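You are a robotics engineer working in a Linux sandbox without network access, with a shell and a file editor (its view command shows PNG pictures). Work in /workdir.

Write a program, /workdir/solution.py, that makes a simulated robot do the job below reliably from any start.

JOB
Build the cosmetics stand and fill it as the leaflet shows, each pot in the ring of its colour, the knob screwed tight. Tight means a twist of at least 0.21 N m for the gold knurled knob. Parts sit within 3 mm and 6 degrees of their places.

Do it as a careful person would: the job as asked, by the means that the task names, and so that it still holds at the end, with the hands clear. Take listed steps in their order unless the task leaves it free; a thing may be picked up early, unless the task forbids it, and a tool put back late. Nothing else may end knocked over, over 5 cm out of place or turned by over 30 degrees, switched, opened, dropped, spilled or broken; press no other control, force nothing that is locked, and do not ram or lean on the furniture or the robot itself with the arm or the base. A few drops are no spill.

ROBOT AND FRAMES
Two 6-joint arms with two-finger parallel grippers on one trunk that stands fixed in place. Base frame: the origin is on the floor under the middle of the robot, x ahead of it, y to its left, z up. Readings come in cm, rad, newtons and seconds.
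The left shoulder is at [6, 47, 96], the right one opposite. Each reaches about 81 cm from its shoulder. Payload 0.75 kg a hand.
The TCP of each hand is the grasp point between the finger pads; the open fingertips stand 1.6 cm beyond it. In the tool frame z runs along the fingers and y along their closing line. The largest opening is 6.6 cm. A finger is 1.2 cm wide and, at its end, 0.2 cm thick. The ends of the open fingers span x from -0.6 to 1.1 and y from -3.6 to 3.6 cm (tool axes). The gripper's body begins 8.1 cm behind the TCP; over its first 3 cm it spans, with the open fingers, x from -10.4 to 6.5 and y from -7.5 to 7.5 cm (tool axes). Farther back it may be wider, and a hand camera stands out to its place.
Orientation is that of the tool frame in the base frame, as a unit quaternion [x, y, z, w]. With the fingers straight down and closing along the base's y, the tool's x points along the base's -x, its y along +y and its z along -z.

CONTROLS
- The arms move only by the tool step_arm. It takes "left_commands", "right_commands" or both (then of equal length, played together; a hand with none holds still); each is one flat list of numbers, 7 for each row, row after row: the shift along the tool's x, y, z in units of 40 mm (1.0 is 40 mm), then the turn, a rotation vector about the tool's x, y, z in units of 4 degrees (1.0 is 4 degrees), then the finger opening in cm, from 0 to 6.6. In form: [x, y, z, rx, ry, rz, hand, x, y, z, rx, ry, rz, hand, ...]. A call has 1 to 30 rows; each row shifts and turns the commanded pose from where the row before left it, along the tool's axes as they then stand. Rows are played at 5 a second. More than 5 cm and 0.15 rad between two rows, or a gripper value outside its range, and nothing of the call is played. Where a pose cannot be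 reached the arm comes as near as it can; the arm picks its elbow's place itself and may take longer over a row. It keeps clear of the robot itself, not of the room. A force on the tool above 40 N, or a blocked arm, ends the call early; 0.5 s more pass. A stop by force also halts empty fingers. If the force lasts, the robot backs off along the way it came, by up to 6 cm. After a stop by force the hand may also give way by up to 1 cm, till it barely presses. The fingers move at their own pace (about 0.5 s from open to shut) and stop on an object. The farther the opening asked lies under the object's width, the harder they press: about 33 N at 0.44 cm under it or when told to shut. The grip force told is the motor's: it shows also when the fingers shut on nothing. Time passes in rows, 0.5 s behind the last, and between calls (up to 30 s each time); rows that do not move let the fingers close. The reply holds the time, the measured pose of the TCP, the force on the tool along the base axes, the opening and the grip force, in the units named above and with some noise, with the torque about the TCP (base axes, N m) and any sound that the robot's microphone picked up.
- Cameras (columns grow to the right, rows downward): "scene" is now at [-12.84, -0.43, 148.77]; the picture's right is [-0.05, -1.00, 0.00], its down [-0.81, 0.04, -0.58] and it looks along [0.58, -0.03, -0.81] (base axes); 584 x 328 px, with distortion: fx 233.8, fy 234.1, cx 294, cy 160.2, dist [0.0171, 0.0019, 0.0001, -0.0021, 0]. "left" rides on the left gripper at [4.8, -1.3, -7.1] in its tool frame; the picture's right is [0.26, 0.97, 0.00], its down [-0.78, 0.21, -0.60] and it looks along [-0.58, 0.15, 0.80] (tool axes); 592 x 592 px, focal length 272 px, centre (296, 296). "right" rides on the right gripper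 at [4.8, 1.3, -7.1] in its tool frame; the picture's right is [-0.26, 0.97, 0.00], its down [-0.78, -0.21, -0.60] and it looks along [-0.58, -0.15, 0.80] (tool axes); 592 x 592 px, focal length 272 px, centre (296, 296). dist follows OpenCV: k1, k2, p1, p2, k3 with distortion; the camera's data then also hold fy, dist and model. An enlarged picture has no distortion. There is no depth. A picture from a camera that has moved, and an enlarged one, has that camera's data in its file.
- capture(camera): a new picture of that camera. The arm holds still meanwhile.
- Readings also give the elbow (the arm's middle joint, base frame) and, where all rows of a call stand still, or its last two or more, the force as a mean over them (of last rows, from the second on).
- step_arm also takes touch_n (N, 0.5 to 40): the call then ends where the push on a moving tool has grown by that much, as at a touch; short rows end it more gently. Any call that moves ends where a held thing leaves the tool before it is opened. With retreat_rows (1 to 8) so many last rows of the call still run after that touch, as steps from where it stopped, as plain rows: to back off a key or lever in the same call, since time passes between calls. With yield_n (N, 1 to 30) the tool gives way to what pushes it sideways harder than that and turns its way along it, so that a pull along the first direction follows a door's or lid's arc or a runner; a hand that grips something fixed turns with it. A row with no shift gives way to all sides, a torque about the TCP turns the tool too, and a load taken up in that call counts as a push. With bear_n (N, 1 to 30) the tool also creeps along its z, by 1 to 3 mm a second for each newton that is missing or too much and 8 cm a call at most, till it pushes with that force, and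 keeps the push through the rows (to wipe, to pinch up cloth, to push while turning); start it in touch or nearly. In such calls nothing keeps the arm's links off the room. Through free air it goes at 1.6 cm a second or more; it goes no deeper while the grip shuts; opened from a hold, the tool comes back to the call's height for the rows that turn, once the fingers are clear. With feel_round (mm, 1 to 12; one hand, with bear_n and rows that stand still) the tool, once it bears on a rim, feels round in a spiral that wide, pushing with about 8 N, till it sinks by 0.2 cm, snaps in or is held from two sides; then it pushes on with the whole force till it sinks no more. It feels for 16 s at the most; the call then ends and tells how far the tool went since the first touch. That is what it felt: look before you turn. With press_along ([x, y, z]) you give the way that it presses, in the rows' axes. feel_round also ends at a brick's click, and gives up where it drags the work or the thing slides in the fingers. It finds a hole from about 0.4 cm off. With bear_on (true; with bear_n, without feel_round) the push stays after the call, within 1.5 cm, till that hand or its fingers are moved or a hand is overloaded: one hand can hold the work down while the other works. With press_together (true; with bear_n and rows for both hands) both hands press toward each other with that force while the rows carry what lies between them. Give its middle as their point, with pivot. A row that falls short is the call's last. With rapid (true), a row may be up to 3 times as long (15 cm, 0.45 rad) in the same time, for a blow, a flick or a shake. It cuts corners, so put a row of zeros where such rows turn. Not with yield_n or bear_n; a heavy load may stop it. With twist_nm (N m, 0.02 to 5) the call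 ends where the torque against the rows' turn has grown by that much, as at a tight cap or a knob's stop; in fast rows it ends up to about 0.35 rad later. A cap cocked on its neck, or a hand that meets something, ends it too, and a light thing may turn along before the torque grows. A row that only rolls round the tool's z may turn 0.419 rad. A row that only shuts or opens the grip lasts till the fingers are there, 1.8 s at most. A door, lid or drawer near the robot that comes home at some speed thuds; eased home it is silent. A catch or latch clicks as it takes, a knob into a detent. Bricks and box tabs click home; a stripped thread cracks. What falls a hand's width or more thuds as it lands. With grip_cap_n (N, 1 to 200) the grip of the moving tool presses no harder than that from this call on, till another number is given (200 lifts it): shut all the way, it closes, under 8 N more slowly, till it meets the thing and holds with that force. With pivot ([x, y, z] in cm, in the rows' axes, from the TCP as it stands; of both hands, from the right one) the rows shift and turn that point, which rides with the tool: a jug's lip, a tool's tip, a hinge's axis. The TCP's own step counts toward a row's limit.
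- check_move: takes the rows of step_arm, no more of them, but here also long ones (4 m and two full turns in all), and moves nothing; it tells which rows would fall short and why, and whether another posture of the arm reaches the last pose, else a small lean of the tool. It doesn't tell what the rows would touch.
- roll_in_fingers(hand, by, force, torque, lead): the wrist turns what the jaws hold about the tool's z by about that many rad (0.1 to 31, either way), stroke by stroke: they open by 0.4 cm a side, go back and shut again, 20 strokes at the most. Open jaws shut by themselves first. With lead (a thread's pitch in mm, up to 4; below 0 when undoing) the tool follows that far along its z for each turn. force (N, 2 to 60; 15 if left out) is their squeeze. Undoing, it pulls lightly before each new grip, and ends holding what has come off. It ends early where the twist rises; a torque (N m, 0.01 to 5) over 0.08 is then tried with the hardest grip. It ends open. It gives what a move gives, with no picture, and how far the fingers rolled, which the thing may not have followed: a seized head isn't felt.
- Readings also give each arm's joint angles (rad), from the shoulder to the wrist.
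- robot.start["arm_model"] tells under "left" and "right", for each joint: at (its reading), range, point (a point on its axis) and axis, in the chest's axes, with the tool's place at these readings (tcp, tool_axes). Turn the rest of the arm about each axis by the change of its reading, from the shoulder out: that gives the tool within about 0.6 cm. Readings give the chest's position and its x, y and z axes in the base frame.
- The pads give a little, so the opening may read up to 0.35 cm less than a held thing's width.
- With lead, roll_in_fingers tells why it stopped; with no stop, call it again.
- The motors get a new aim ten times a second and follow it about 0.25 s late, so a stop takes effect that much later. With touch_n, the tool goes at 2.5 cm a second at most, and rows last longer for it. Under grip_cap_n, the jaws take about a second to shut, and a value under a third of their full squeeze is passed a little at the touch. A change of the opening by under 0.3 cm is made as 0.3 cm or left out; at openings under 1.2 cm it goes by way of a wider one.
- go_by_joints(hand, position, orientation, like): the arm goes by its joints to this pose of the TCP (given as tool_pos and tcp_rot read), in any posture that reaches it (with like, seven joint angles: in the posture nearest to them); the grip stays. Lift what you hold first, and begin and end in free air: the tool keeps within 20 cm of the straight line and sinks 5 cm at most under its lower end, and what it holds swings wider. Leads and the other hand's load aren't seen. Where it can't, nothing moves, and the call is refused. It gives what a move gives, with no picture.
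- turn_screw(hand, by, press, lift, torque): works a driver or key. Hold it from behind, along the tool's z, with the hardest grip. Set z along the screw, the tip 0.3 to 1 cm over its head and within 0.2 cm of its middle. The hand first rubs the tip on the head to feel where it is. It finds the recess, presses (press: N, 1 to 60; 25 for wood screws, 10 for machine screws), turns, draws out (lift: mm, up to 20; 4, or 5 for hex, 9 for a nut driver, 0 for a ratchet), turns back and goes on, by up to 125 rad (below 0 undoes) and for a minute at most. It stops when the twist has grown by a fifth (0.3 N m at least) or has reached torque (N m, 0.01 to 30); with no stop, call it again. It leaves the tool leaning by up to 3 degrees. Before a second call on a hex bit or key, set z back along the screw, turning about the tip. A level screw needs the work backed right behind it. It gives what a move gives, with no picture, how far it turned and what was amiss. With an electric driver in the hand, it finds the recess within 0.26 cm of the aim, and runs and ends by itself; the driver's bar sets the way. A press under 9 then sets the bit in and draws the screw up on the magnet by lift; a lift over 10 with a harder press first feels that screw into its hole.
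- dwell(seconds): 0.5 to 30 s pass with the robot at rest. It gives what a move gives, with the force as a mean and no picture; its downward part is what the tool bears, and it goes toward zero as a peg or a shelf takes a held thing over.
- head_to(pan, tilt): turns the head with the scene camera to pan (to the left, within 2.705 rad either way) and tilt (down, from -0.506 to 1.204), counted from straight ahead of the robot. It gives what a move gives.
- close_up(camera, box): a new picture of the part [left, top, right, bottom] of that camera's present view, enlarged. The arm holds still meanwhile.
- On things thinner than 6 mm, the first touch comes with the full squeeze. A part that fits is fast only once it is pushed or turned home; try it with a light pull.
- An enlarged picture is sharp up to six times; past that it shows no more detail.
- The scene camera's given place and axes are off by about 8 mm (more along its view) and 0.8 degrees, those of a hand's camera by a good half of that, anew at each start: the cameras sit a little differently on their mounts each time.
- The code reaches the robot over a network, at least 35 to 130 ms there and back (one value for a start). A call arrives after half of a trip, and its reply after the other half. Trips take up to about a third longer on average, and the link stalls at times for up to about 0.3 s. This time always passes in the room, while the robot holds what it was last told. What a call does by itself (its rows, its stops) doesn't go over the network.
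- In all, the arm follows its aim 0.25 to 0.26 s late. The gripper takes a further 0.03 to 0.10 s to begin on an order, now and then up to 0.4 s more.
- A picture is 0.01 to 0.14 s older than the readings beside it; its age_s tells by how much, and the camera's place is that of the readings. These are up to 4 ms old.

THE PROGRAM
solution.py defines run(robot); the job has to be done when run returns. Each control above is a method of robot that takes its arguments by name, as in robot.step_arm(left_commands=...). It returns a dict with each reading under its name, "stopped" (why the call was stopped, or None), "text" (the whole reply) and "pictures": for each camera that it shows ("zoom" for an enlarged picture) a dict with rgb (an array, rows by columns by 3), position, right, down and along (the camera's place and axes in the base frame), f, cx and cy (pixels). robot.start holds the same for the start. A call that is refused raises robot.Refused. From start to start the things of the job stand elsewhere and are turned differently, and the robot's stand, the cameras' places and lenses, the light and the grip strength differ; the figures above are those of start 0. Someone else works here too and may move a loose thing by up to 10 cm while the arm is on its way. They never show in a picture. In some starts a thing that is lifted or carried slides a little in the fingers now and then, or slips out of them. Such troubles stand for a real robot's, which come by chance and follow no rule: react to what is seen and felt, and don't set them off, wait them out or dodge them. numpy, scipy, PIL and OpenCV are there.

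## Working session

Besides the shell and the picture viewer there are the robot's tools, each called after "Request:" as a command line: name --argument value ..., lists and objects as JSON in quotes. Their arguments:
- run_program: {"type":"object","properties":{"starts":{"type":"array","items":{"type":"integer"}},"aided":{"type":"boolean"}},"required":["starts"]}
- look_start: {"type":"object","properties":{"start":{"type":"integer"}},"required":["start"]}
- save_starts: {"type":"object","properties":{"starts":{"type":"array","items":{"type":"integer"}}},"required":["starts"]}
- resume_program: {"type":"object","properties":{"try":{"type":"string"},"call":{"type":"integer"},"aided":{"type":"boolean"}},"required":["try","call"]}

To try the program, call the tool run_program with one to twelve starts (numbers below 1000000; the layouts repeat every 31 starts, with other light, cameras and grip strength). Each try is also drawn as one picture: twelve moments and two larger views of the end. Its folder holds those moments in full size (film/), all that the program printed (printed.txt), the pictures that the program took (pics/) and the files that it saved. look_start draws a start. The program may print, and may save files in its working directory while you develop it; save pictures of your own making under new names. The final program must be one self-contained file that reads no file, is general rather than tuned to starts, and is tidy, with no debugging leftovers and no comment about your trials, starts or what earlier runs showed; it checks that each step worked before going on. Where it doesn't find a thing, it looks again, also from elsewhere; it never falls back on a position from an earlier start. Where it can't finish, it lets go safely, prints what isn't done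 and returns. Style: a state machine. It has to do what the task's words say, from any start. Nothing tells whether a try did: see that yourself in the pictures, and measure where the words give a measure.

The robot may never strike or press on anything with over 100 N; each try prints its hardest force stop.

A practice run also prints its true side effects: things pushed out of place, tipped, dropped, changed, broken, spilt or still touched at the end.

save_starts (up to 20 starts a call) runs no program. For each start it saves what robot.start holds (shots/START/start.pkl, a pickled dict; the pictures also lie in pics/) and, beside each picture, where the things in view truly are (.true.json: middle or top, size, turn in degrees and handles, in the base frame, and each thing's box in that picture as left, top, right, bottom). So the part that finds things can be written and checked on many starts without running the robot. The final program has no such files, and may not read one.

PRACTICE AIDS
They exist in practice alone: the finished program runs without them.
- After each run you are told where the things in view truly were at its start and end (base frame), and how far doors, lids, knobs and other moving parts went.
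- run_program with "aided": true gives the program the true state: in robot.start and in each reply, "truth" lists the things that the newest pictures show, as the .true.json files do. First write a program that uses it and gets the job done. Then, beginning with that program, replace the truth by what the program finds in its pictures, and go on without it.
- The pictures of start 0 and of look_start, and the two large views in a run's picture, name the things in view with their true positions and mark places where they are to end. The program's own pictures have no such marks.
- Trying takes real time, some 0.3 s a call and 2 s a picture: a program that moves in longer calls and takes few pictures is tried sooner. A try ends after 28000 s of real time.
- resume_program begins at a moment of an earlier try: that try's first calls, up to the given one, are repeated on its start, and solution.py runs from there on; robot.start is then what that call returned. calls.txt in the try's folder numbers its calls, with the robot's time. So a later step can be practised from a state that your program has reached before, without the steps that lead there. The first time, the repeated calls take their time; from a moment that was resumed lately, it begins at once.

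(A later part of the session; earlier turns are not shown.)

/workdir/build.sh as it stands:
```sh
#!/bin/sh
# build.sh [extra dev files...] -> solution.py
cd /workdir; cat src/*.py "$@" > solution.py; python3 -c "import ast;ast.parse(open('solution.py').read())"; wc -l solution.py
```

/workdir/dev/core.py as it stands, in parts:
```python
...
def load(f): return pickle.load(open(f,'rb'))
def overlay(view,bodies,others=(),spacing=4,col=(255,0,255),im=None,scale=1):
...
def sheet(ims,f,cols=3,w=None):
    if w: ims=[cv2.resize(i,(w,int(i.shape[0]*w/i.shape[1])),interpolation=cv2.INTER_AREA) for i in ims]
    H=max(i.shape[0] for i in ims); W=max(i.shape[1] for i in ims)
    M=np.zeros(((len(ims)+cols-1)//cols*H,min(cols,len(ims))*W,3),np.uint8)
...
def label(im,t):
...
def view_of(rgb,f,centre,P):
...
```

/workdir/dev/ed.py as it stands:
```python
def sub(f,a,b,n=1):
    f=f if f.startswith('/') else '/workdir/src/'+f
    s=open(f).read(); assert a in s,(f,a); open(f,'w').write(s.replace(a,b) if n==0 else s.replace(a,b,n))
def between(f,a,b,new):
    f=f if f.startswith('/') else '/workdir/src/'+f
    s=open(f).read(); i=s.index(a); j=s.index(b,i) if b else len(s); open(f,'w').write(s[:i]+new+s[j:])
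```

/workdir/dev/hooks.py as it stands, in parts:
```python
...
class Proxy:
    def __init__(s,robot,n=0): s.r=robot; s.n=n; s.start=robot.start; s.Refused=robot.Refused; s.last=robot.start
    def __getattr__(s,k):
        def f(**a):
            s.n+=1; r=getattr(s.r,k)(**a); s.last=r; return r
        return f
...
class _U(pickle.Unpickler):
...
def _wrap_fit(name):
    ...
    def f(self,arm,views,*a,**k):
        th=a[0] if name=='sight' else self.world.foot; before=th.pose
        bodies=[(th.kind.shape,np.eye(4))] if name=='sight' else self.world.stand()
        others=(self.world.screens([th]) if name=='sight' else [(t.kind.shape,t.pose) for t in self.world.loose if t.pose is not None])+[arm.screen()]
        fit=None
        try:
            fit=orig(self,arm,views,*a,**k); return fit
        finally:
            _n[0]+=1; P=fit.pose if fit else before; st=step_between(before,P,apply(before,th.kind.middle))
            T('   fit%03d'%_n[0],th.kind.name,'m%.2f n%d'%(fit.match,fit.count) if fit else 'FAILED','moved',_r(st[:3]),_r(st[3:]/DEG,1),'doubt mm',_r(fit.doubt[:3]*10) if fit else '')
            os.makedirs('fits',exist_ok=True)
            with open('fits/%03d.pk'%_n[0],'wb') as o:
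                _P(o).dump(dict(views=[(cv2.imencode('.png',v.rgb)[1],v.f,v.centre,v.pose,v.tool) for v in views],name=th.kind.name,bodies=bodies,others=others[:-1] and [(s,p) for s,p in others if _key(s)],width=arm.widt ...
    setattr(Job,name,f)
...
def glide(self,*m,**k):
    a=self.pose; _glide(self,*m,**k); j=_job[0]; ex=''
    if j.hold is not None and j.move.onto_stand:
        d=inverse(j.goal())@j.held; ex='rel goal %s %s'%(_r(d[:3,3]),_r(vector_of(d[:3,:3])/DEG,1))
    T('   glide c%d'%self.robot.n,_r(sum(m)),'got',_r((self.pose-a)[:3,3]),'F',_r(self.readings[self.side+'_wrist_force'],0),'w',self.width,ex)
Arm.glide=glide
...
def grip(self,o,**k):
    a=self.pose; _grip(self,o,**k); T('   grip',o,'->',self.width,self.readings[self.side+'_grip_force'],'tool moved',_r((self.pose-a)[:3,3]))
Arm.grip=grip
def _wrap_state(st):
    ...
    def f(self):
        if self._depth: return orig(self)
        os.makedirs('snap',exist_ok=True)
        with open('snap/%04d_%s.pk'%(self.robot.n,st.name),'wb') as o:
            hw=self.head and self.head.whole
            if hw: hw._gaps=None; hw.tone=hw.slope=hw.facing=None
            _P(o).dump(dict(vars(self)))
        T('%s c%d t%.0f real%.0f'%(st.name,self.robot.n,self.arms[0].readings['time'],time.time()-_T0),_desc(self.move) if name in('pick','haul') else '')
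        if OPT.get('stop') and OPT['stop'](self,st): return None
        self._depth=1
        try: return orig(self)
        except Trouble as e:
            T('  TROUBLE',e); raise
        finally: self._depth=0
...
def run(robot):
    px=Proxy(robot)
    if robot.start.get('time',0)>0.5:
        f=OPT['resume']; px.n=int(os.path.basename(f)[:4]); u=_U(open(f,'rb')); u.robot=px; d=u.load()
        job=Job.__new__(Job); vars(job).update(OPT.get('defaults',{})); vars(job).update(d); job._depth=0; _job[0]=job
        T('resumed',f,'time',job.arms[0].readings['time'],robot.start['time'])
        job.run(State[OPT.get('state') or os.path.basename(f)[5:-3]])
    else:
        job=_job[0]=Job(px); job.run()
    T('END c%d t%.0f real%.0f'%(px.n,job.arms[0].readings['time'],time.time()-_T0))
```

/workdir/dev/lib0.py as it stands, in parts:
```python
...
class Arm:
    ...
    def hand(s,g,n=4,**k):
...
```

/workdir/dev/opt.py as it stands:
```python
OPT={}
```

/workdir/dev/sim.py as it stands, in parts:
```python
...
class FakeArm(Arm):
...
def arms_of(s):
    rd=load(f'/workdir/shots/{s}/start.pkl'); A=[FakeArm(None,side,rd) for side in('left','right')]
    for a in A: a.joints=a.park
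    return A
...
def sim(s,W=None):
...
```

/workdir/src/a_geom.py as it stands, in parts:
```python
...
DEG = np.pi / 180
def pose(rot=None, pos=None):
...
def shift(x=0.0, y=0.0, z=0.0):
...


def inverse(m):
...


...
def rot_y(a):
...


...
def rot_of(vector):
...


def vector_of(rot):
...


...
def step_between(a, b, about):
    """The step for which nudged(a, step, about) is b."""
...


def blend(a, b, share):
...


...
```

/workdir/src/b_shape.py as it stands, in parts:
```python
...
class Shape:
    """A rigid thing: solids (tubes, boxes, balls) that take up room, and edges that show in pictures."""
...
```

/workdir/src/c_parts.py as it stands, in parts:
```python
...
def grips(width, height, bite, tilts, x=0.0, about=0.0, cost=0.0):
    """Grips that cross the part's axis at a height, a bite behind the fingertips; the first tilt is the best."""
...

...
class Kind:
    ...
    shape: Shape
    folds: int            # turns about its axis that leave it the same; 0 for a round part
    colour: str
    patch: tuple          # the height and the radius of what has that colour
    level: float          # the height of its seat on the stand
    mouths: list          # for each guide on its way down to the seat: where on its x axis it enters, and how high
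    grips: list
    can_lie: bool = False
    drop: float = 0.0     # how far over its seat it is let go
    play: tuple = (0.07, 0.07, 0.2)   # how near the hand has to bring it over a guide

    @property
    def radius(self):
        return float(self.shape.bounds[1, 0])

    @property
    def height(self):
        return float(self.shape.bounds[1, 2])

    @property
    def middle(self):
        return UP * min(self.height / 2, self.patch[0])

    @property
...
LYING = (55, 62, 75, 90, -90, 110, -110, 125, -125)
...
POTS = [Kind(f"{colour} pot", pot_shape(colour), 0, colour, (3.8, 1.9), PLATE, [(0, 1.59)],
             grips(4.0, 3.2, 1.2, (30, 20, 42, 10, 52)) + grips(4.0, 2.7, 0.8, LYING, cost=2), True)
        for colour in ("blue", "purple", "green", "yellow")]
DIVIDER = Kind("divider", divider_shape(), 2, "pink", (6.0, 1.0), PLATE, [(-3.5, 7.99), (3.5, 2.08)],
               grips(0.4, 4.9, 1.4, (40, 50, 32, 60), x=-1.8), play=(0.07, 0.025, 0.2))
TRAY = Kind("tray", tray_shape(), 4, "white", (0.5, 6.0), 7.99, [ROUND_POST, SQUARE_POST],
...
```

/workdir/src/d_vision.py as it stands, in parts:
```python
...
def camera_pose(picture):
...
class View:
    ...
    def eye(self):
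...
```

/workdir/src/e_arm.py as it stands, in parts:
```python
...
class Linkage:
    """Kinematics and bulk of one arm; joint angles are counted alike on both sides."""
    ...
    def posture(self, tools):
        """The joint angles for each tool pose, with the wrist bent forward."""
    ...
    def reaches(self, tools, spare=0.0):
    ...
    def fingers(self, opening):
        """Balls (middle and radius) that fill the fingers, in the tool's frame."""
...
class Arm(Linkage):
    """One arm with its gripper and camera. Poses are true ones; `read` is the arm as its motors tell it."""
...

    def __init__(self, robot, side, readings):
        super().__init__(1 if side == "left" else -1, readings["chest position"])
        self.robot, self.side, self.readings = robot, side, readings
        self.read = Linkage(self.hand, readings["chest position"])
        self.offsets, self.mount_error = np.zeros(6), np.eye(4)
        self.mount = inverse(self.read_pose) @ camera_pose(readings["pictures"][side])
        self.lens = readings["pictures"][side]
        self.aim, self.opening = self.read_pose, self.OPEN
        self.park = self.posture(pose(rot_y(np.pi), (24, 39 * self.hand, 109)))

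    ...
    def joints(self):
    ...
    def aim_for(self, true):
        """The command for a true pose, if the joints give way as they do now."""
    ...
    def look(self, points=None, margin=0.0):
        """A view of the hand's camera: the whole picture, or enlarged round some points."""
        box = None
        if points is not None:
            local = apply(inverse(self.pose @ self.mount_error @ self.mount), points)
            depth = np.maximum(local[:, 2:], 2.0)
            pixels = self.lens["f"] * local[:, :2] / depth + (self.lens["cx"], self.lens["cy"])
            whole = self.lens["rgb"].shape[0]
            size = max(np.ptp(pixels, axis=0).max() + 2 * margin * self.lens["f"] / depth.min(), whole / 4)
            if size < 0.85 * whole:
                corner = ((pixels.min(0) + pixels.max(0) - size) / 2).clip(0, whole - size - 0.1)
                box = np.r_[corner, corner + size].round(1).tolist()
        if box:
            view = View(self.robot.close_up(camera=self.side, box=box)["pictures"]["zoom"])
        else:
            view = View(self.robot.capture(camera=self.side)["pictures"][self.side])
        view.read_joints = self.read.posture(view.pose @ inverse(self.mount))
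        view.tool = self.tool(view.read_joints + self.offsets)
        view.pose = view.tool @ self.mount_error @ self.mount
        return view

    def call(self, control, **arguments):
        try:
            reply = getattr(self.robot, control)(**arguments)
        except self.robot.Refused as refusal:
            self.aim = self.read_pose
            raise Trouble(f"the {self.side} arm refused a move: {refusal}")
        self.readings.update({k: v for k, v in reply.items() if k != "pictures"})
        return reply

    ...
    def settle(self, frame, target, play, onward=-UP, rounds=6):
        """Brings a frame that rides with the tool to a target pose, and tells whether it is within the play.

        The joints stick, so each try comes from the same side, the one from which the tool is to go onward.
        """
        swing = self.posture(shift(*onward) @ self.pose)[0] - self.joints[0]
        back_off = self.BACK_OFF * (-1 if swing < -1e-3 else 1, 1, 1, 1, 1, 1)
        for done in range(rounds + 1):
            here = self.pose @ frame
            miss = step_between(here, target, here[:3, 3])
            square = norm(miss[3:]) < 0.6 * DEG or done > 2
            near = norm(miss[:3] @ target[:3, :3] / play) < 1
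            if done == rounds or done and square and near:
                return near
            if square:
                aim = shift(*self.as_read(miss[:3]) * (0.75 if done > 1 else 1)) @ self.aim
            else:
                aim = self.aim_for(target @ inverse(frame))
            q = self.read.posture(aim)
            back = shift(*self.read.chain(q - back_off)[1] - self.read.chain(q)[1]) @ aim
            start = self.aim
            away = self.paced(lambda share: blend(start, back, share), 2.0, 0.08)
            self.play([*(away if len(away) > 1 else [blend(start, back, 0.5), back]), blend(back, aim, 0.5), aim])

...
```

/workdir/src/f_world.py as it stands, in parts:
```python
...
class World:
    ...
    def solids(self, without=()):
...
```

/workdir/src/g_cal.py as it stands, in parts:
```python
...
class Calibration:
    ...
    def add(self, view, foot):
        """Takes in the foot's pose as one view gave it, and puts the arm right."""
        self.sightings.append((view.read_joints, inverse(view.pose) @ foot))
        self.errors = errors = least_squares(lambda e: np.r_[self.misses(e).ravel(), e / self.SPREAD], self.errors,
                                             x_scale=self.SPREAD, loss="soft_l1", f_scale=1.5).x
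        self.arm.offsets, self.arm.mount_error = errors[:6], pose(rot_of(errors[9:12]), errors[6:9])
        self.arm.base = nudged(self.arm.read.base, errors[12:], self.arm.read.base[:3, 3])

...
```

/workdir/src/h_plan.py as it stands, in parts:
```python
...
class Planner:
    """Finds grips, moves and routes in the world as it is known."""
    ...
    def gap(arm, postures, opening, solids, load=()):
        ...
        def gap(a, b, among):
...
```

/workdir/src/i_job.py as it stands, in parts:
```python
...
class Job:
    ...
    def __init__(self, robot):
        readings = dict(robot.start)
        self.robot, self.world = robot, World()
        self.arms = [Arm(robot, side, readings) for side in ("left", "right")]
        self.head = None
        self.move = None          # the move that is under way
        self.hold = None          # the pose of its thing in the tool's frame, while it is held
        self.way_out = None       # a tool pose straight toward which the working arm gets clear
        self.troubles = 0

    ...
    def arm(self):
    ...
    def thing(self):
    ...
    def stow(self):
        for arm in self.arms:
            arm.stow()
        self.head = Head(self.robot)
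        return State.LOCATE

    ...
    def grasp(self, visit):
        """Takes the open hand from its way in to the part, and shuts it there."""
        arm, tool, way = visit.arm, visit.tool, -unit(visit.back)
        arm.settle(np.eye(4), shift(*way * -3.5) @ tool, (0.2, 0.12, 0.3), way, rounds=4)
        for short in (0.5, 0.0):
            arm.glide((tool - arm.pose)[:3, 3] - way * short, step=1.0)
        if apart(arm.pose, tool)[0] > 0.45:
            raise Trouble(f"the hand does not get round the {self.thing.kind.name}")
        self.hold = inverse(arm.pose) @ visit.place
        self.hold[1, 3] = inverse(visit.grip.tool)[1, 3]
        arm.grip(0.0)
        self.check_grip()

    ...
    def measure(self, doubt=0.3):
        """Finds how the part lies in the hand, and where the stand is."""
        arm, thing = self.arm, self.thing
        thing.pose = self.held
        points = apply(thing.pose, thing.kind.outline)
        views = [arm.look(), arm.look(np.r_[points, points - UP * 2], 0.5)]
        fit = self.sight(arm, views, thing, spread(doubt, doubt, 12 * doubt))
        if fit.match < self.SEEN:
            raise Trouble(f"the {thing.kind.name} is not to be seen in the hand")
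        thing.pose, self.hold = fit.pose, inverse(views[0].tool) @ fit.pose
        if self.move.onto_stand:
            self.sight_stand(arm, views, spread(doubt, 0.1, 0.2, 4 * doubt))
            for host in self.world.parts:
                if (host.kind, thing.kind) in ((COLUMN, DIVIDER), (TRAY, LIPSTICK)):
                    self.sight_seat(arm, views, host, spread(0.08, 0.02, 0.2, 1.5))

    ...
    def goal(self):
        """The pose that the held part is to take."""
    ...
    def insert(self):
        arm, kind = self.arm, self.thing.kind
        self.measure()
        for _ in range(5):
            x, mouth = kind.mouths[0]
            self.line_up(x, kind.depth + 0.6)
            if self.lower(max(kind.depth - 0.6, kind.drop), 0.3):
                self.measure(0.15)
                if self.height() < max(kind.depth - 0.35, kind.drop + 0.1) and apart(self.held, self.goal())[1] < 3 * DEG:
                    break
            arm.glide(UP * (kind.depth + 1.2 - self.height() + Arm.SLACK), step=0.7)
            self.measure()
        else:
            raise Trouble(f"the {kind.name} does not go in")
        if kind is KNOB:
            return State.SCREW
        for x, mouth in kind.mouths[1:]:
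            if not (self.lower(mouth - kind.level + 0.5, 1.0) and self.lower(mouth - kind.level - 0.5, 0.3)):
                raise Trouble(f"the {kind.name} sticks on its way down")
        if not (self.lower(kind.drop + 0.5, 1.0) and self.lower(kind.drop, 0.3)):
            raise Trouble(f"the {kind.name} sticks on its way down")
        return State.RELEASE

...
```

View /workdir/runs/015_start0/film.png

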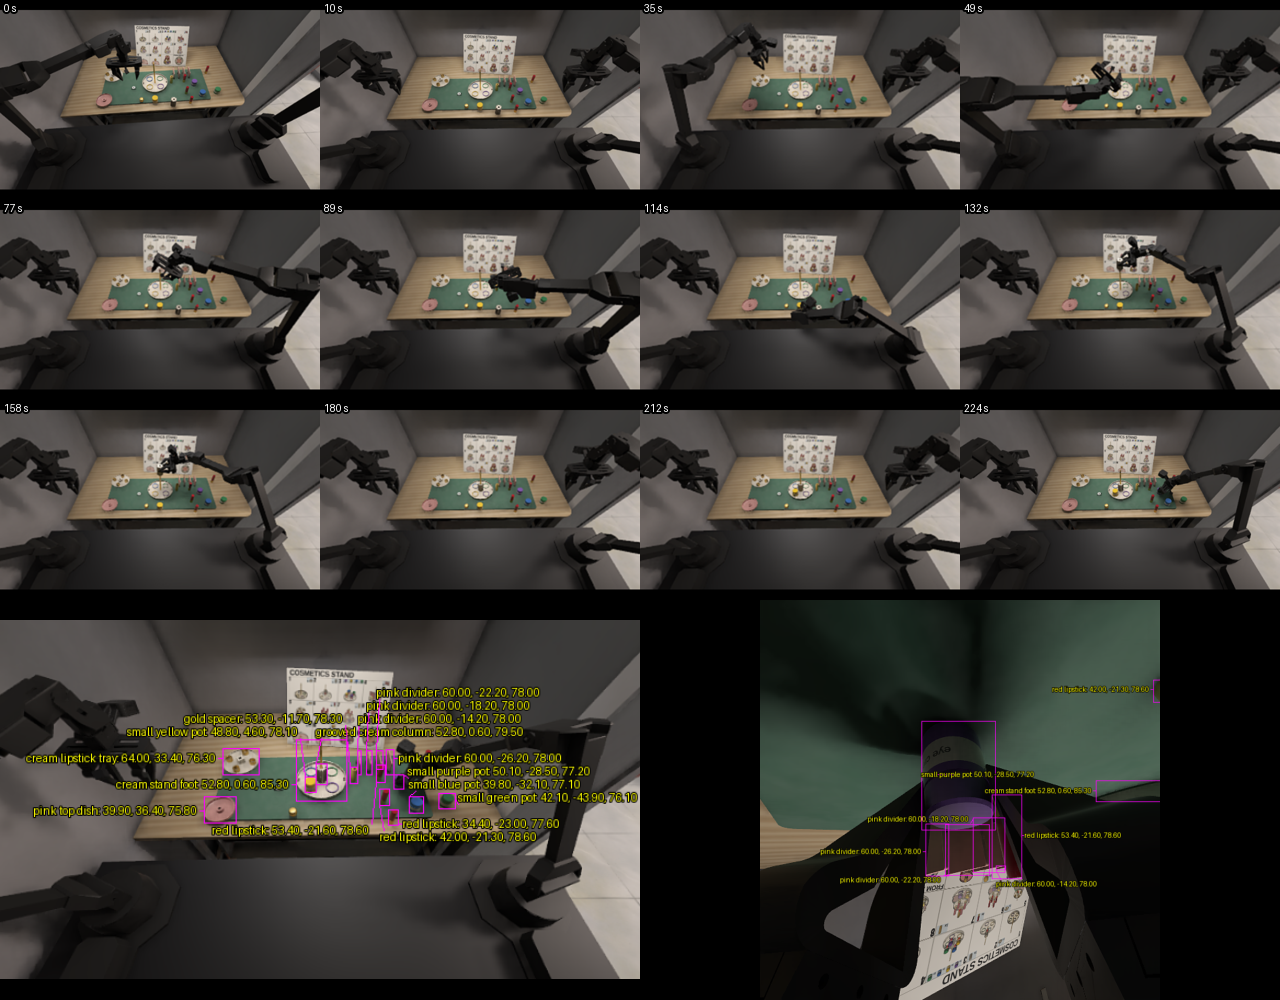

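```bash
cd /workdir && cat > dev/vf.py <<'E'
"""vf.py RUN fit numbers... -> v/a.png overlays ('raw' flag: no overlay)"""
import sys,os,glob; sys.path.insert(0,'/workdir/dev')
import core; from core import *
exec(open('/workdir/dev/hooks.py').read().split('_log=open')[0])
def rundir(r): return glob.glob('/workdir/runs/%s*'%r)[0]
def loadfit(r,n):
    d=_U(open(rundir(r)+'/fits/%03d.pk'%n,'rb')).load(); vs=[]
    for png,f,c,P,tool in d['views']:
        v=view_of(cv2.imdecode(png,1),f,c,P); v.tool=tool; vs.append(v)
    d['views']=vs; d['screen']=(Shape(Linkage(1 if d['side']=='left' else -1,(0,0,96)).fingers(d['width'])),vs[0].tool); return d
def loadsnap(f):
    u=_U(open(f,'rb')); u.robot=None; return u.load()
if __name__=='__main__':
    ims=[]; args=sys.argv[2:]; raw='raw' in args; last='z' in args; g=[float(a[1:]) for a in args if a[0]=='g']
    for n in map(int,[a for a in args if a.isdigit()]):
        d=loadfit(sys.argv[1],n)
        for v in d['views'][-1:] if last else d['views']:
            im=(255*(v.rgb/255.)**(g[0] if g else .6)).astype(np.uint8)
            if not raw: im=overlay(v,[(s,d['pose']@m) for s,m in d['bodies']],d['others']+[d['screen']],7,im=im)
            ims.append(label(im,'%d %s %.2f'%(n,d['name'],d['match'] or 0)))
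    sheet(ims,'/workdir/v/a.png',3 if len(ims)>4 or len(ims)==3 else 2,w=520 if len(ims)>4 else None)
E
python3 dev/vf.py 015 14 23 17 22 raw z
```

```text
(no output)
```

View /workdir/v/a.png

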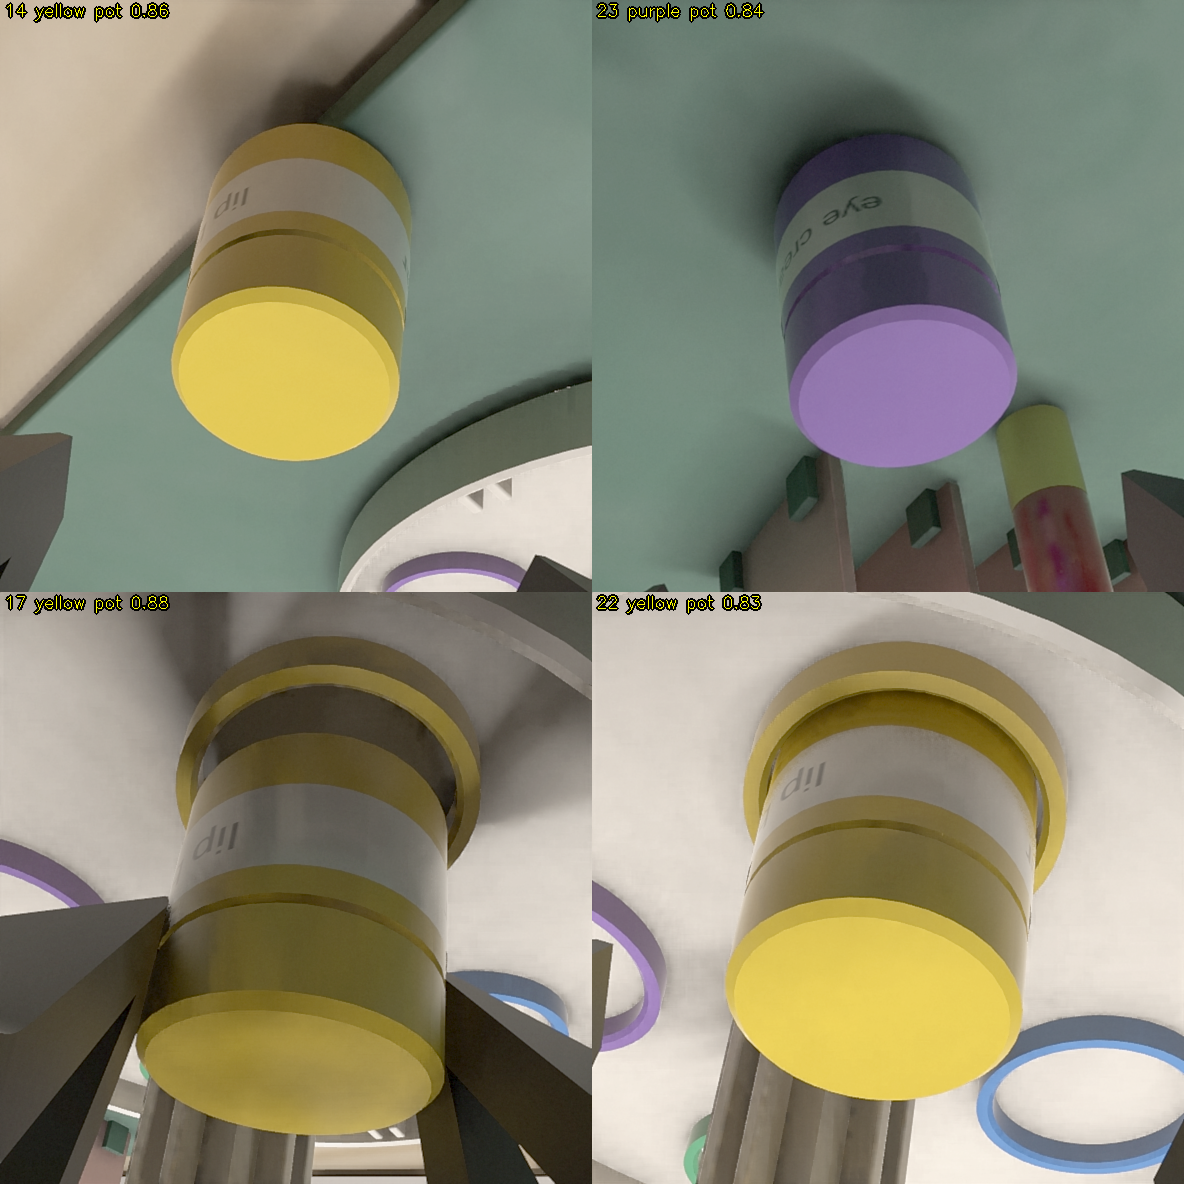

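```bash
cd /workdir && cat > dev/x1.py <<'E'
def run(robot):
    def show(r): print({k:r[k] for k in ('time','right_gripper_width','right_grip_force','stopped')})
    for cap in (3,5):
        show(robot.step_arm(right_commands=[0,0,0,0,0,0,0],grip_cap_n=cap)); show(robot.dwell(seconds=1))
    r=robot.capture(camera='right'); print(r.keys()); print({k:v for k,v in r['pictures']['right'].items() if k!='rgb'}); print(r['text'][:900])
    show(robot.step_arm(right_commands=[0,0,0,0,0,0,5.6]))
    r=robot.step_arm(right_commands=[0,0,-1,0,0,0,5.6]*2); print(r['text'])
E
./build.sh dev/x1.py
```

```text
2039 solution.py
```

Request:
resume_program --try "015_start0" --call 155

```text
start 0: the program ran to its end; ended at 232 s after 7 calls; force stops 0; side effects: none; picture: runs/016_start0/film.png
truly, at the start (base frame, cm): cream stand foot middle [53.0, 0.8, 85.3], turned -90.0 degrees; grooved cream column middle [33.5, -10.9, 77.5], turned -56.0 degrees; small green pot middle [42.1, -43.9, 76.1], turned -174.0 degrees; pink divider middle [60.0, -14.2, 78.0], turned 0.0 degrees; red lipstick middle [34.4, -23.0, 77.6], turned -51.0 degrees; small blue pot middle [39.8, -32.1, 77.1], turned -166.0 degrees; pink divider middle [60.0, -18.2, 78.0], turned 0.0 degrees; red lipstick middle [53.4, -21.6, 78.6], turned 158.0 degrees; small yellow pot middle [37.0, 1.3, 77.1], turned 24.0 degrees; pink divider middle [60.0, -22.2, 78.0], turned 0.0 degrees; red lipstick middle [62.3, -41.4, 77.6], turned 100.0 degrees; small purple pot middle [50.0, -28.5, 77.1], turned -101.0 degrees; pink divider middle [60.0, -26.2, 78.0], turned 0.0 degrees; red lipstick middle [42.0, -21.3, 78.6], turned -35.0 degrees; cream lipstick tray middle [64.0, 33.4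, 76.3], turned 35.0 degrees; gold spacer middle [53.3, -11.7, 78.3], turned -80.0 degrees
truly, at the end (base frame, cm): cream stand foot middle [52.8, 0.6, 85.3], turned -90.0 degrees; grooved cream column middle [52.8, 0.6, 79.5], turned 90.0 degrees; small green pot middle [42.1, -43.9, 76.1], turned -174.0 degrees; pink divider middle [60.0, -14.2, 78.0], turned 0.0 degrees; red lipstick middle [34.4, -23.0, 77.6], turned -51.0 degrees; small blue pot middle [39.8, -32.1, 77.1], turned -166.0 degrees; pink divider middle [60.0, -18.2, 78.0], turned 0.0 degrees; red lipstick middle [53.4, -21.6, 78.6], turned 158.0 degrees; small yellow pot middle [48.8, 4.6, 78.1], turned 40.0 degrees; pink divider middle [60.0, -22.2, 78.0], turned 0.0 degrees; red lipstick middle [62.3, -41.4, 77.6], turned 100.0 degrees; small purple pot middle [50.0, -28.5, 77.1], turned -101.0 degrees; pink divider middle [60.0, -26.2, 78.0], turned 0.0 degrees; red lipstick middle [42.0, -21.3, 78.6], turned -35.0 degrees; cream lipstick tray middle [64.0, 33.4, 76.3], turned 35.0 degrees; gold spacer middle [53.3, -11.7, 78.3], turned -80.0 degrees
{'time': 225.2, 'right_gripper_width': 3.91, 'right_grip_force': 4.0, 'stopped': None}
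{'time': 226.8, 'right_gripper_width': 3.91, 'right_grip_force': 3.8, 'stopped': None}
{'time': 227.7, 'right_gripper_width': 3.91, 'right_grip_force': 3.7, 'stopped': None}
{'time': 229.3, 'right_gripper_width': 3.91, 'right_grip_force': 3.8, 'stopped': None}
dict_keys(['stopped', 'text', 'taken', 'pictures'])
{'position': array([ 43.42, -32.42,  82.29]), 'right': array([-0.5302,  0.8399,  0.1154]), 'down': array([0.4167, 0.1396, 0.8983]), 'along': array([ 0.7384,  0.5244, -0.424 ]), 'f': 271.9, 'cx': 296.0, 'cy': 296.0, 'age_s': 0.028}
taken
{'time': 231.1, 'right_gripper_width': 5.61, 'right_grip_force': 0.2, 'stopped': None}
time: 232.1
left_tool_pos: [23.62, 39.42, 109.43]
left_tcp_rot: [-0.001, 1.0, 0.012, 0.006]
left_wrist_force: [1.7, -1.1, 1.2]
left_wrist_torque: [-0.03, -0.07, -0.03]
left_gripper_width: 5.55
left_grip_force: 0.0
left_joint angles: [0.433, -0.545, 0.0, 1.96, -0.028, 1.726, 0.429]
left_elbow: [-3.5, 51.39, 124.7]
right_tool_pos: [47.04, -30.33, 84.54]
right_tcp_rot: [-0.375, 0.893, 0.094, 0.23]
right_wrist_force: [8.9, 3.2, -5.5]
right_wrist_torque: [0.02, -0.25, -0.14]
right_gripper_width: 5.61
right_grip_force: 0.1
right_joint angles: [0.281, 0.288, 0.0, 2.059, 0.613, 0.415, -1.033]
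right_elbow: [19.69, -43.09, 123.11]
right joints allow a turn about the tool's z of: [4.014, -1.92]
chest position: [-0.01, -0.0, 96.0]
chest axes: [[1.0, 0.0, 0.0], [0.0, 1.0, 0.0], [0.0, 0.0, 1.0]]
head pan, tilt: [0.002, 0.901]
```

```bash
cd /workdir && cat > dev/t4.py <<'E'
from vf import *
s=loadsnap(glob.glob(rundir('015')+'/snap/0138_REL*')[0]); arm=s['arms'][0]; d=loadfit('015',19)
for v in d['views']: print(step_between(arm.pose,v.tool,arm.pose[:3,3]).round(4))
for n in (2,4,6,8,10):
    d=loadfit('015',n); a,b=[v.tool for v in d['views']]; h=inverse(a)@d['pose']; print(n,step_between(a,b,a[:3,3]).round(3), h[:3,3].round(3), (inverse(a)@d['before'])[:3,3].round(3))
for a in s['arms']: print((a.offsets/DEG).round(2), a.mount_error[:3,3].round(2), (vector_of(a.mount_error[:3,:3])/DEG).round(2), step_between(a.read.base,a.base,a.base[:3,3]).round(3), a.mount[:3,3])
E
cd dev && python3 t4.py; python3 vf.py 015 4 5 12
```

```text
[ 0.0387  0.0038  0.0417 -0.003  -0.0009  0.0009]
[ 0.0387  0.0026  0.033  -0.003  -0.0011  0.0007]
2 [-0.006 -0.001 -0.018  0.     0.001 -0.   ] [4.88  0.005 2.236] [ 4.844 -0.1    2.33 ]
4 [ 0.001 -0.    -0.01   0.     0.    -0.   ] [ 4.876 -0.003  2.229] [ 4.918 -0.036  2.261]
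6 [-0.001  0.01   0.     0.     0.     0.   ] [ 4.867 -0.002  2.235] [ 4.914 -0.061  2.251]
8 [-0.    -0.     0.002  0.    -0.     0.   ] [ 4.867 -0.005  2.232] [ 4.912 -0.076  2.248]
10 [-0.004  0.012 -0.065 -0.001 -0.     0.   ] [ 4.931 -0.002  2.255] [ 4.865 -0.071  2.273]
[ 1.06  0.18  0.14 -1.71 -1.14  1.09] [-0.4  -0.25 -0.03] [-0.19  0.35  0.03] [-0.608 -0.694 -0.056 -0.    -0.006  0.004] [ 4.76887957 -1.29361706 -7.1386373 ]
[-0.03  0.04  0.26  2.42 -0.04 -2.14] [0.36 0.15 0.16] [-0.27 -0.12 -0.05] [ 1.048 -0.99   0.103  0.001 -0.003 -0.   ] [ 4.83264259  1.25949937 -7.08419558]
```

View /workdir/v/a.png

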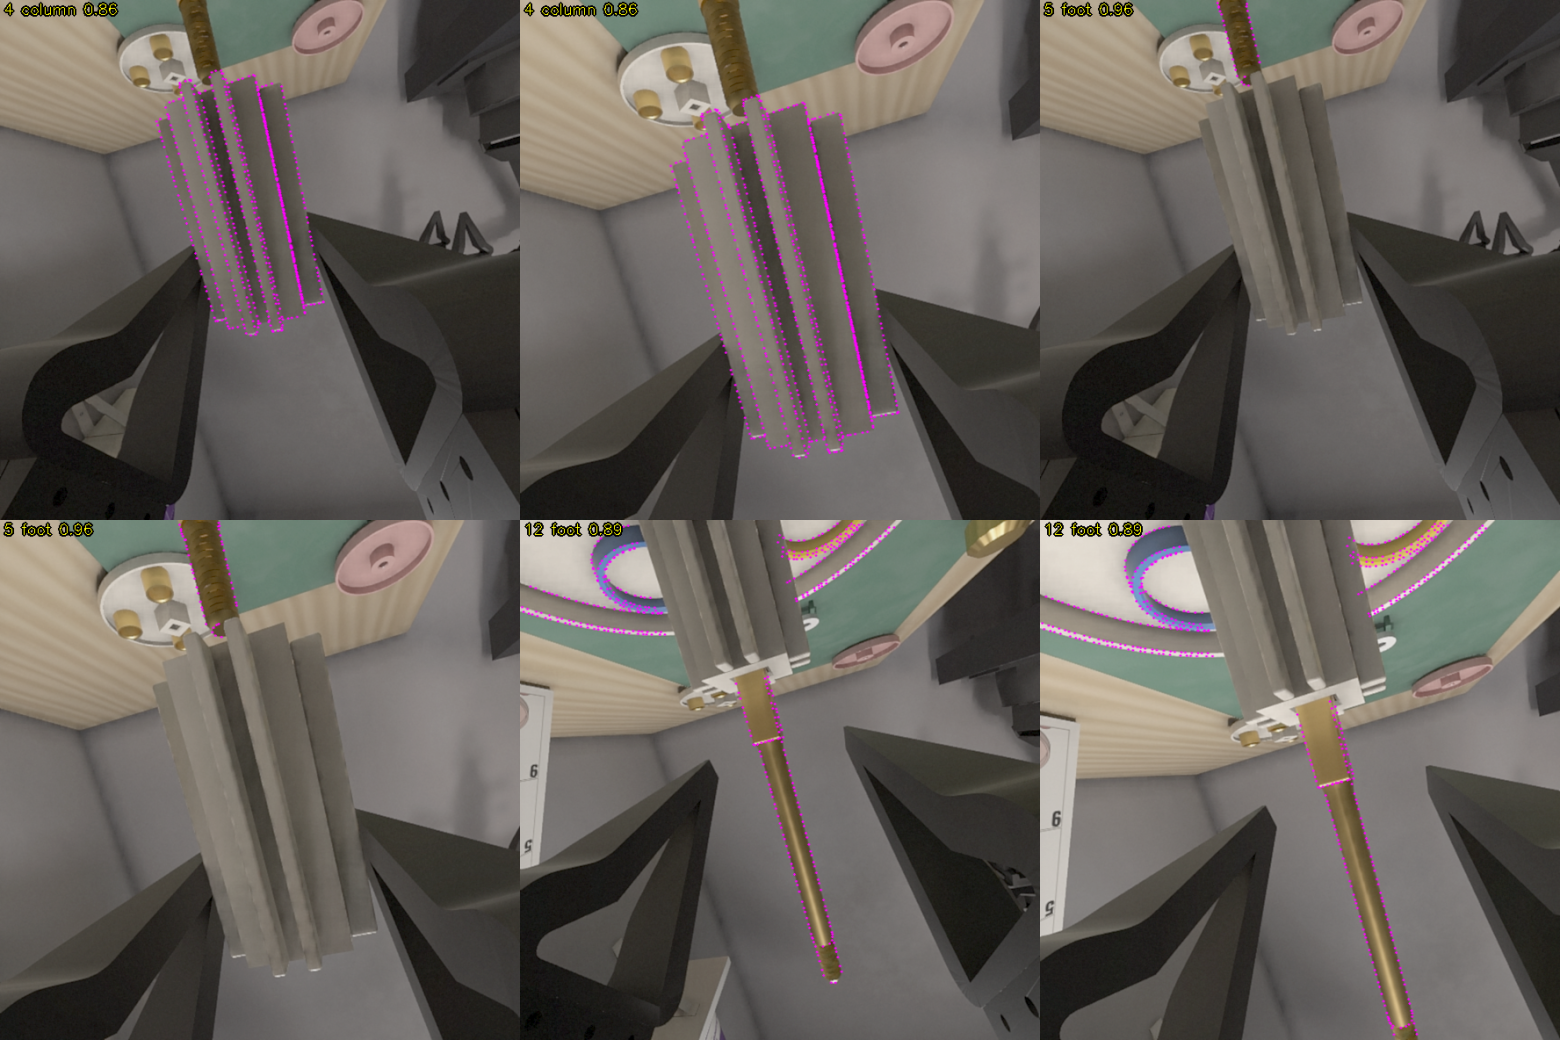

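```bash
cd /workdir/dev && cat > t5.py <<'E'
from core import *
for side in ('left','right'):
    M=[];Q=[]
    for s in range(20):
        rd=load(f'/workdir/shots/{s}/start.pkl'); a=Arm(None,side,rd); M.append(np.r_[a.mount[:3,3],vector_of(a.mount[:3,:3])])
        q=np.delete(rd[side+'_joint angles'],2)*np.array([-a.hand,1,1,-a.hand,1,-a.hand]); Q.append(np.r_[q-a.read.posture(a.read_pose)])
        m2=inverse(a.read.tool(q))@camera_pose(rd['pictures'][side]); M[-1]=np.r_[M[-1],m2[:3,3],vector_of(m2[:3,:3])]
    M=np.array(M); print(side,M.mean(0).round(4),'\n sd',M.std(0).round(4)); print(np.mean(Q,0).round(4),np.std(Q,0).round(4)); print(rot_of(M.mean(0)[3:6]).round(4))
E
python3 t5.py
```

```text
left [ 4.8001 -1.2603 -7.1569 -0.5439 -0.4177  1.2637  4.8296 -1.2217 -7.156  -0.5445 -0.4187  1.263 ] 
 sd [0.0357 0.038  0.0308 0.0011 0.0009 0.0012 0.0432 0.0402 0.0436 0.0011 0.0014 0.001 ]
[ 0.0001  0.0022 -0.003  -0.0008  0.0017  0.0005] [0.0006 0.0009 0.0011 0.0008 0.0012 0.001 ]
[[ 0.2567 -0.7759 -0.5763]
 [ 0.9665  0.2058  0.1534]
 [-0.0004 -0.5964  0.8027]]
right [ 4.788   1.2833 -7.084  -0.4476 -0.5822  1.7595  4.8111  1.2607 -7.0841 -0.4488 -0.5829  1.7598] 
 sd [0.0246 0.0263 0.0152 0.001  0.0012 0.0011 0.0293 0.0398 0.0304 0.0012 0.001  0.0011]
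[ 0.      0.002  -0.0025  0.0005  0.0012 -0.0003] [0.0006 0.0008 0.0011 0.0011 0.0013 0.0009]
[[-0.2563 -0.776  -0.5764]
 [ 0.9666 -0.2055 -0.153 ]
 [ 0.0003 -0.5963  0.8027]]
```

```bash
cd /workdir && python3 - <<'E'
import sys; sys.path.insert(0,'dev')
from ed import *
f='e_arm.py'
between(f,'    def __init__(self, robot, side, readings):','    @property\n    def joints','''    def __init__(self, robot, side, chest):
        super().__init__(1 if side == "left" else -1, chest)
        self.robot, self.side, self.read = robot, side, Linkage(self.hand, chest)
        self.offsets, self.mount_error, self.mount, self.lens = np.zeros(6), np.eye(4), None, None
        self.take_readings(robot.start)
        self.aim, self.opening = self.read_pose, self.OPEN
        self.park = self.posture(pose(rot_y(np.pi), (24, 39 * self.hand, 109)))

    def take_readings(self, reply):
        turn, place, self.width = (reply[f"{self.side}_{name}"] for name in ("tcp_rot", "tool_pos", "gripper_width"))
        self.read_pose = pose(Rotation.from_quat(turn).as_matrix(), place)

    def find_mount(self):
        """Notes where the readings put the camera on the resting hand."""
        self.call("dwell", seconds=1.0)
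        before = self.read_pose
        self.lens = self.robot.capture(camera=self.side)["pictures"][self.side]
        self.call("dwell", seconds=0.5)
        self.mount = inverse(blend(before, self.read_pose, 0.5)) @ camera_pose(self.lens)

''')
sub(f,'''    @property
    def width(self):
        return self.readings[f"{self.side}_gripper_width"]

''','')
sub(f,'''        view.read_joints = self.read.posture(view.pose @ inverse(self.mount))
        view.tool = self.tool(view.read_joints + self.offsets)
        view.pose = view.tool @ self.mount_error @ self.mount
''','''        self.read_pose = view.pose @ inverse(self.mount)
        view.pose = self.pose @ self.mount_error @ self.mount
''')
sub(f,'''        self.readings.update({k: v for k, v in reply.items() if k != "pictures"})
''','''        self.take_readings(reply)
''')
sub(f,'''        swing = self.posture(shift(*onward) @ self.pose)[0] - self.joints[0]
        back_off = self.BACK_OFF * (-1 if swing < -1e-3 else 1, 1, 1, 1, 1, 1)
''','''        tool = target @ inverse(frame)
        turns_back = self.posture(shift(*onward) @ tool) - self.posture(tool) < (-0.001, -np.inf, -0.003, 0, 0, 0)
        back_off = np.where(turns_back, -self.BACK_OFF, self.BACK_OFF)
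''')
sub(f,'aim = self.aim_for(target @ inverse(frame))','aim = self.aim_for(tool)')
sub('g_cal.py','''foot's pose as one view gave it, and puts the arm right."""
        self.sightings.append((view.read_joints, inverse(view.pose) @ foot))''','''foot's pose as the arm's latest view gave it, and puts the arm right."""
        self.sightings.append((self.arm.read.posture(self.arm.read_pose), inverse(view.pose) @ foot))''')
f='c_parts.py'
sub(f,'''    drop: float = 0.0     # how far over its seat it is let go
''','''    drop: float = 0.0     # how far over its seat it is let go
    squeeze: float = 200  # the hardest grip, in N, that it is given
''')
sub(f,'(0.07, 0.07, 0.2)','(0.07, 0.07, 0.4)')
sub(f,'(0.07, 0.025, 0.2)','(0.07, 0.025, 0.4)')
sub(f,'''grips(4.0, 2.7, 0.8, LYING, cost=2), True)''','''grips(4.0, 2.7, 0.8, LYING, cost=2), True, squeeze=3.5)''')
f='i_job.py'
sub(f,'''        readings = dict(robot.start)
''','')
sub(f,'Arm(robot, side, readings)','Arm(robot, side, robot.start["chest position"])')
sub(f,'''            arm.stow()
''','''            arm.stow()
            arm.find_mount()
''')
sub(f,'arm.grip(0.0)','arm.grip(0.0, grip_cap_n=self.thing.kind.squeeze)')
sub(f,'inverse(views[0].tool) @ fit.pose','inverse(arm.pose) @ fit.pose')
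sub(f,'kind.depth + 0.6)','kind.depth + 0.7)')
f='/workdir/dev/hooks.py'
sub(f,'v.pose,v.tool)','v.pose,arm.pose)')
sub(f,"self.readings[self.side+'_wrist_force']","self.robot.last[self.side+'_wrist_force']")
sub(f,"self.readings[self.side+'_grip_force']","self.robot.last[self.side+'_grip_force']")
sub(f,"self.arms[0].readings['time']","self.robot.last['time']")
sub(f,"job.arms[0].readings['time'],robot.start['time'])","robot.start['time'])\n        for a in job.arms: a.take_readings(robot.start) if a.side+'_tool_pos' in robot.start else None")
sub(f,"job.arms[0].readings['time']","px.last['time']")
sub(f,"s.last=r; return r","s.last=r if 'time' in r else s.last; return r")
sub(f,"s.last=robot.start","s.last=dict(robot.start); s.last.setdefault('time',-1)")
sub(f,"robot.start.get('time',0)>0.5","robot.start.get('time',9)>0.5")
sub(f,"robot.start['time'])","px.last['time'])")
sub('/workdir/dev/sim.py','''A=[FakeArm(None,side,rd) for side in('left','right')]''','''R=type('R',(),dict(start=rd)); A=[FakeArm(R,side,rd['chest position']) for side in('left','right')]''')
E
./build.sh dev/hooks.py; cat > dev/t6.py <<'E'
from sim import *
import sim
orig=Planner.route
def route(self,arm,goal,opening,load=(),without=()):
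    try: return orig(self,arm,goal,opening,load,without)
    except Trouble:
        S=self.solids(arm,self.world,*without); q=arm.joints; print('q',q.round(2),'goal',goal.round(2),arm.tool(q)[:3,3],self.gap(arm,[q],opening,S,load),self.gap(arm,[goal],opening,S,load))
        for up in (0,4,8,13,19):
            t=shift(z=up)@arm.tool(q); p=arm.posture(t); print(up,arm.reaches(t),self.gap(arm,[p],opening,S,load),self.gap(arm,np.linspace(q,p,8),opening,S,load))
        raise
Planner.route=route
sim.sim(0)
E
cd dev; python3 t6.py
```

```text
2139 solution.py
q [ 0.56  0.15  2.28  0.64  0.44 -1.19] goal [ 0.87  0.83  0.75  0.08  1.13 -0.19] [ 34.35456415 -23.11836444  84.07189234] 2.850031771673698 1.6692220975314271
0 True 2.850031771673698 2.850031771673698
4 True 3.0 2.850031771673698
8 True 3.0 2.850031771673698
13 True 3.0 2.850031771673698
19 True 3.0 2.850031771673698
0 17s(route 5) 19 col:r65/3.8 yel:r30/0.1 blu:r42/3.5 HAULl(44,-1 -90)[4s] pur:r30/1.1 gre:r30/1.7 div:r32/2.0 div:r32/3.8 ASIDE-lip:r25/0.4 HAULr(44,-1 -105) div:r32/1.9 HAULr(44,-1 -60) div:r40/1.9 tra:l35/3.9 lip:r35/0.8 lip:r35/1.1 lip:r35/1.2 lip:r25/4.2 TROUBLE there is no free way for the right arm
```

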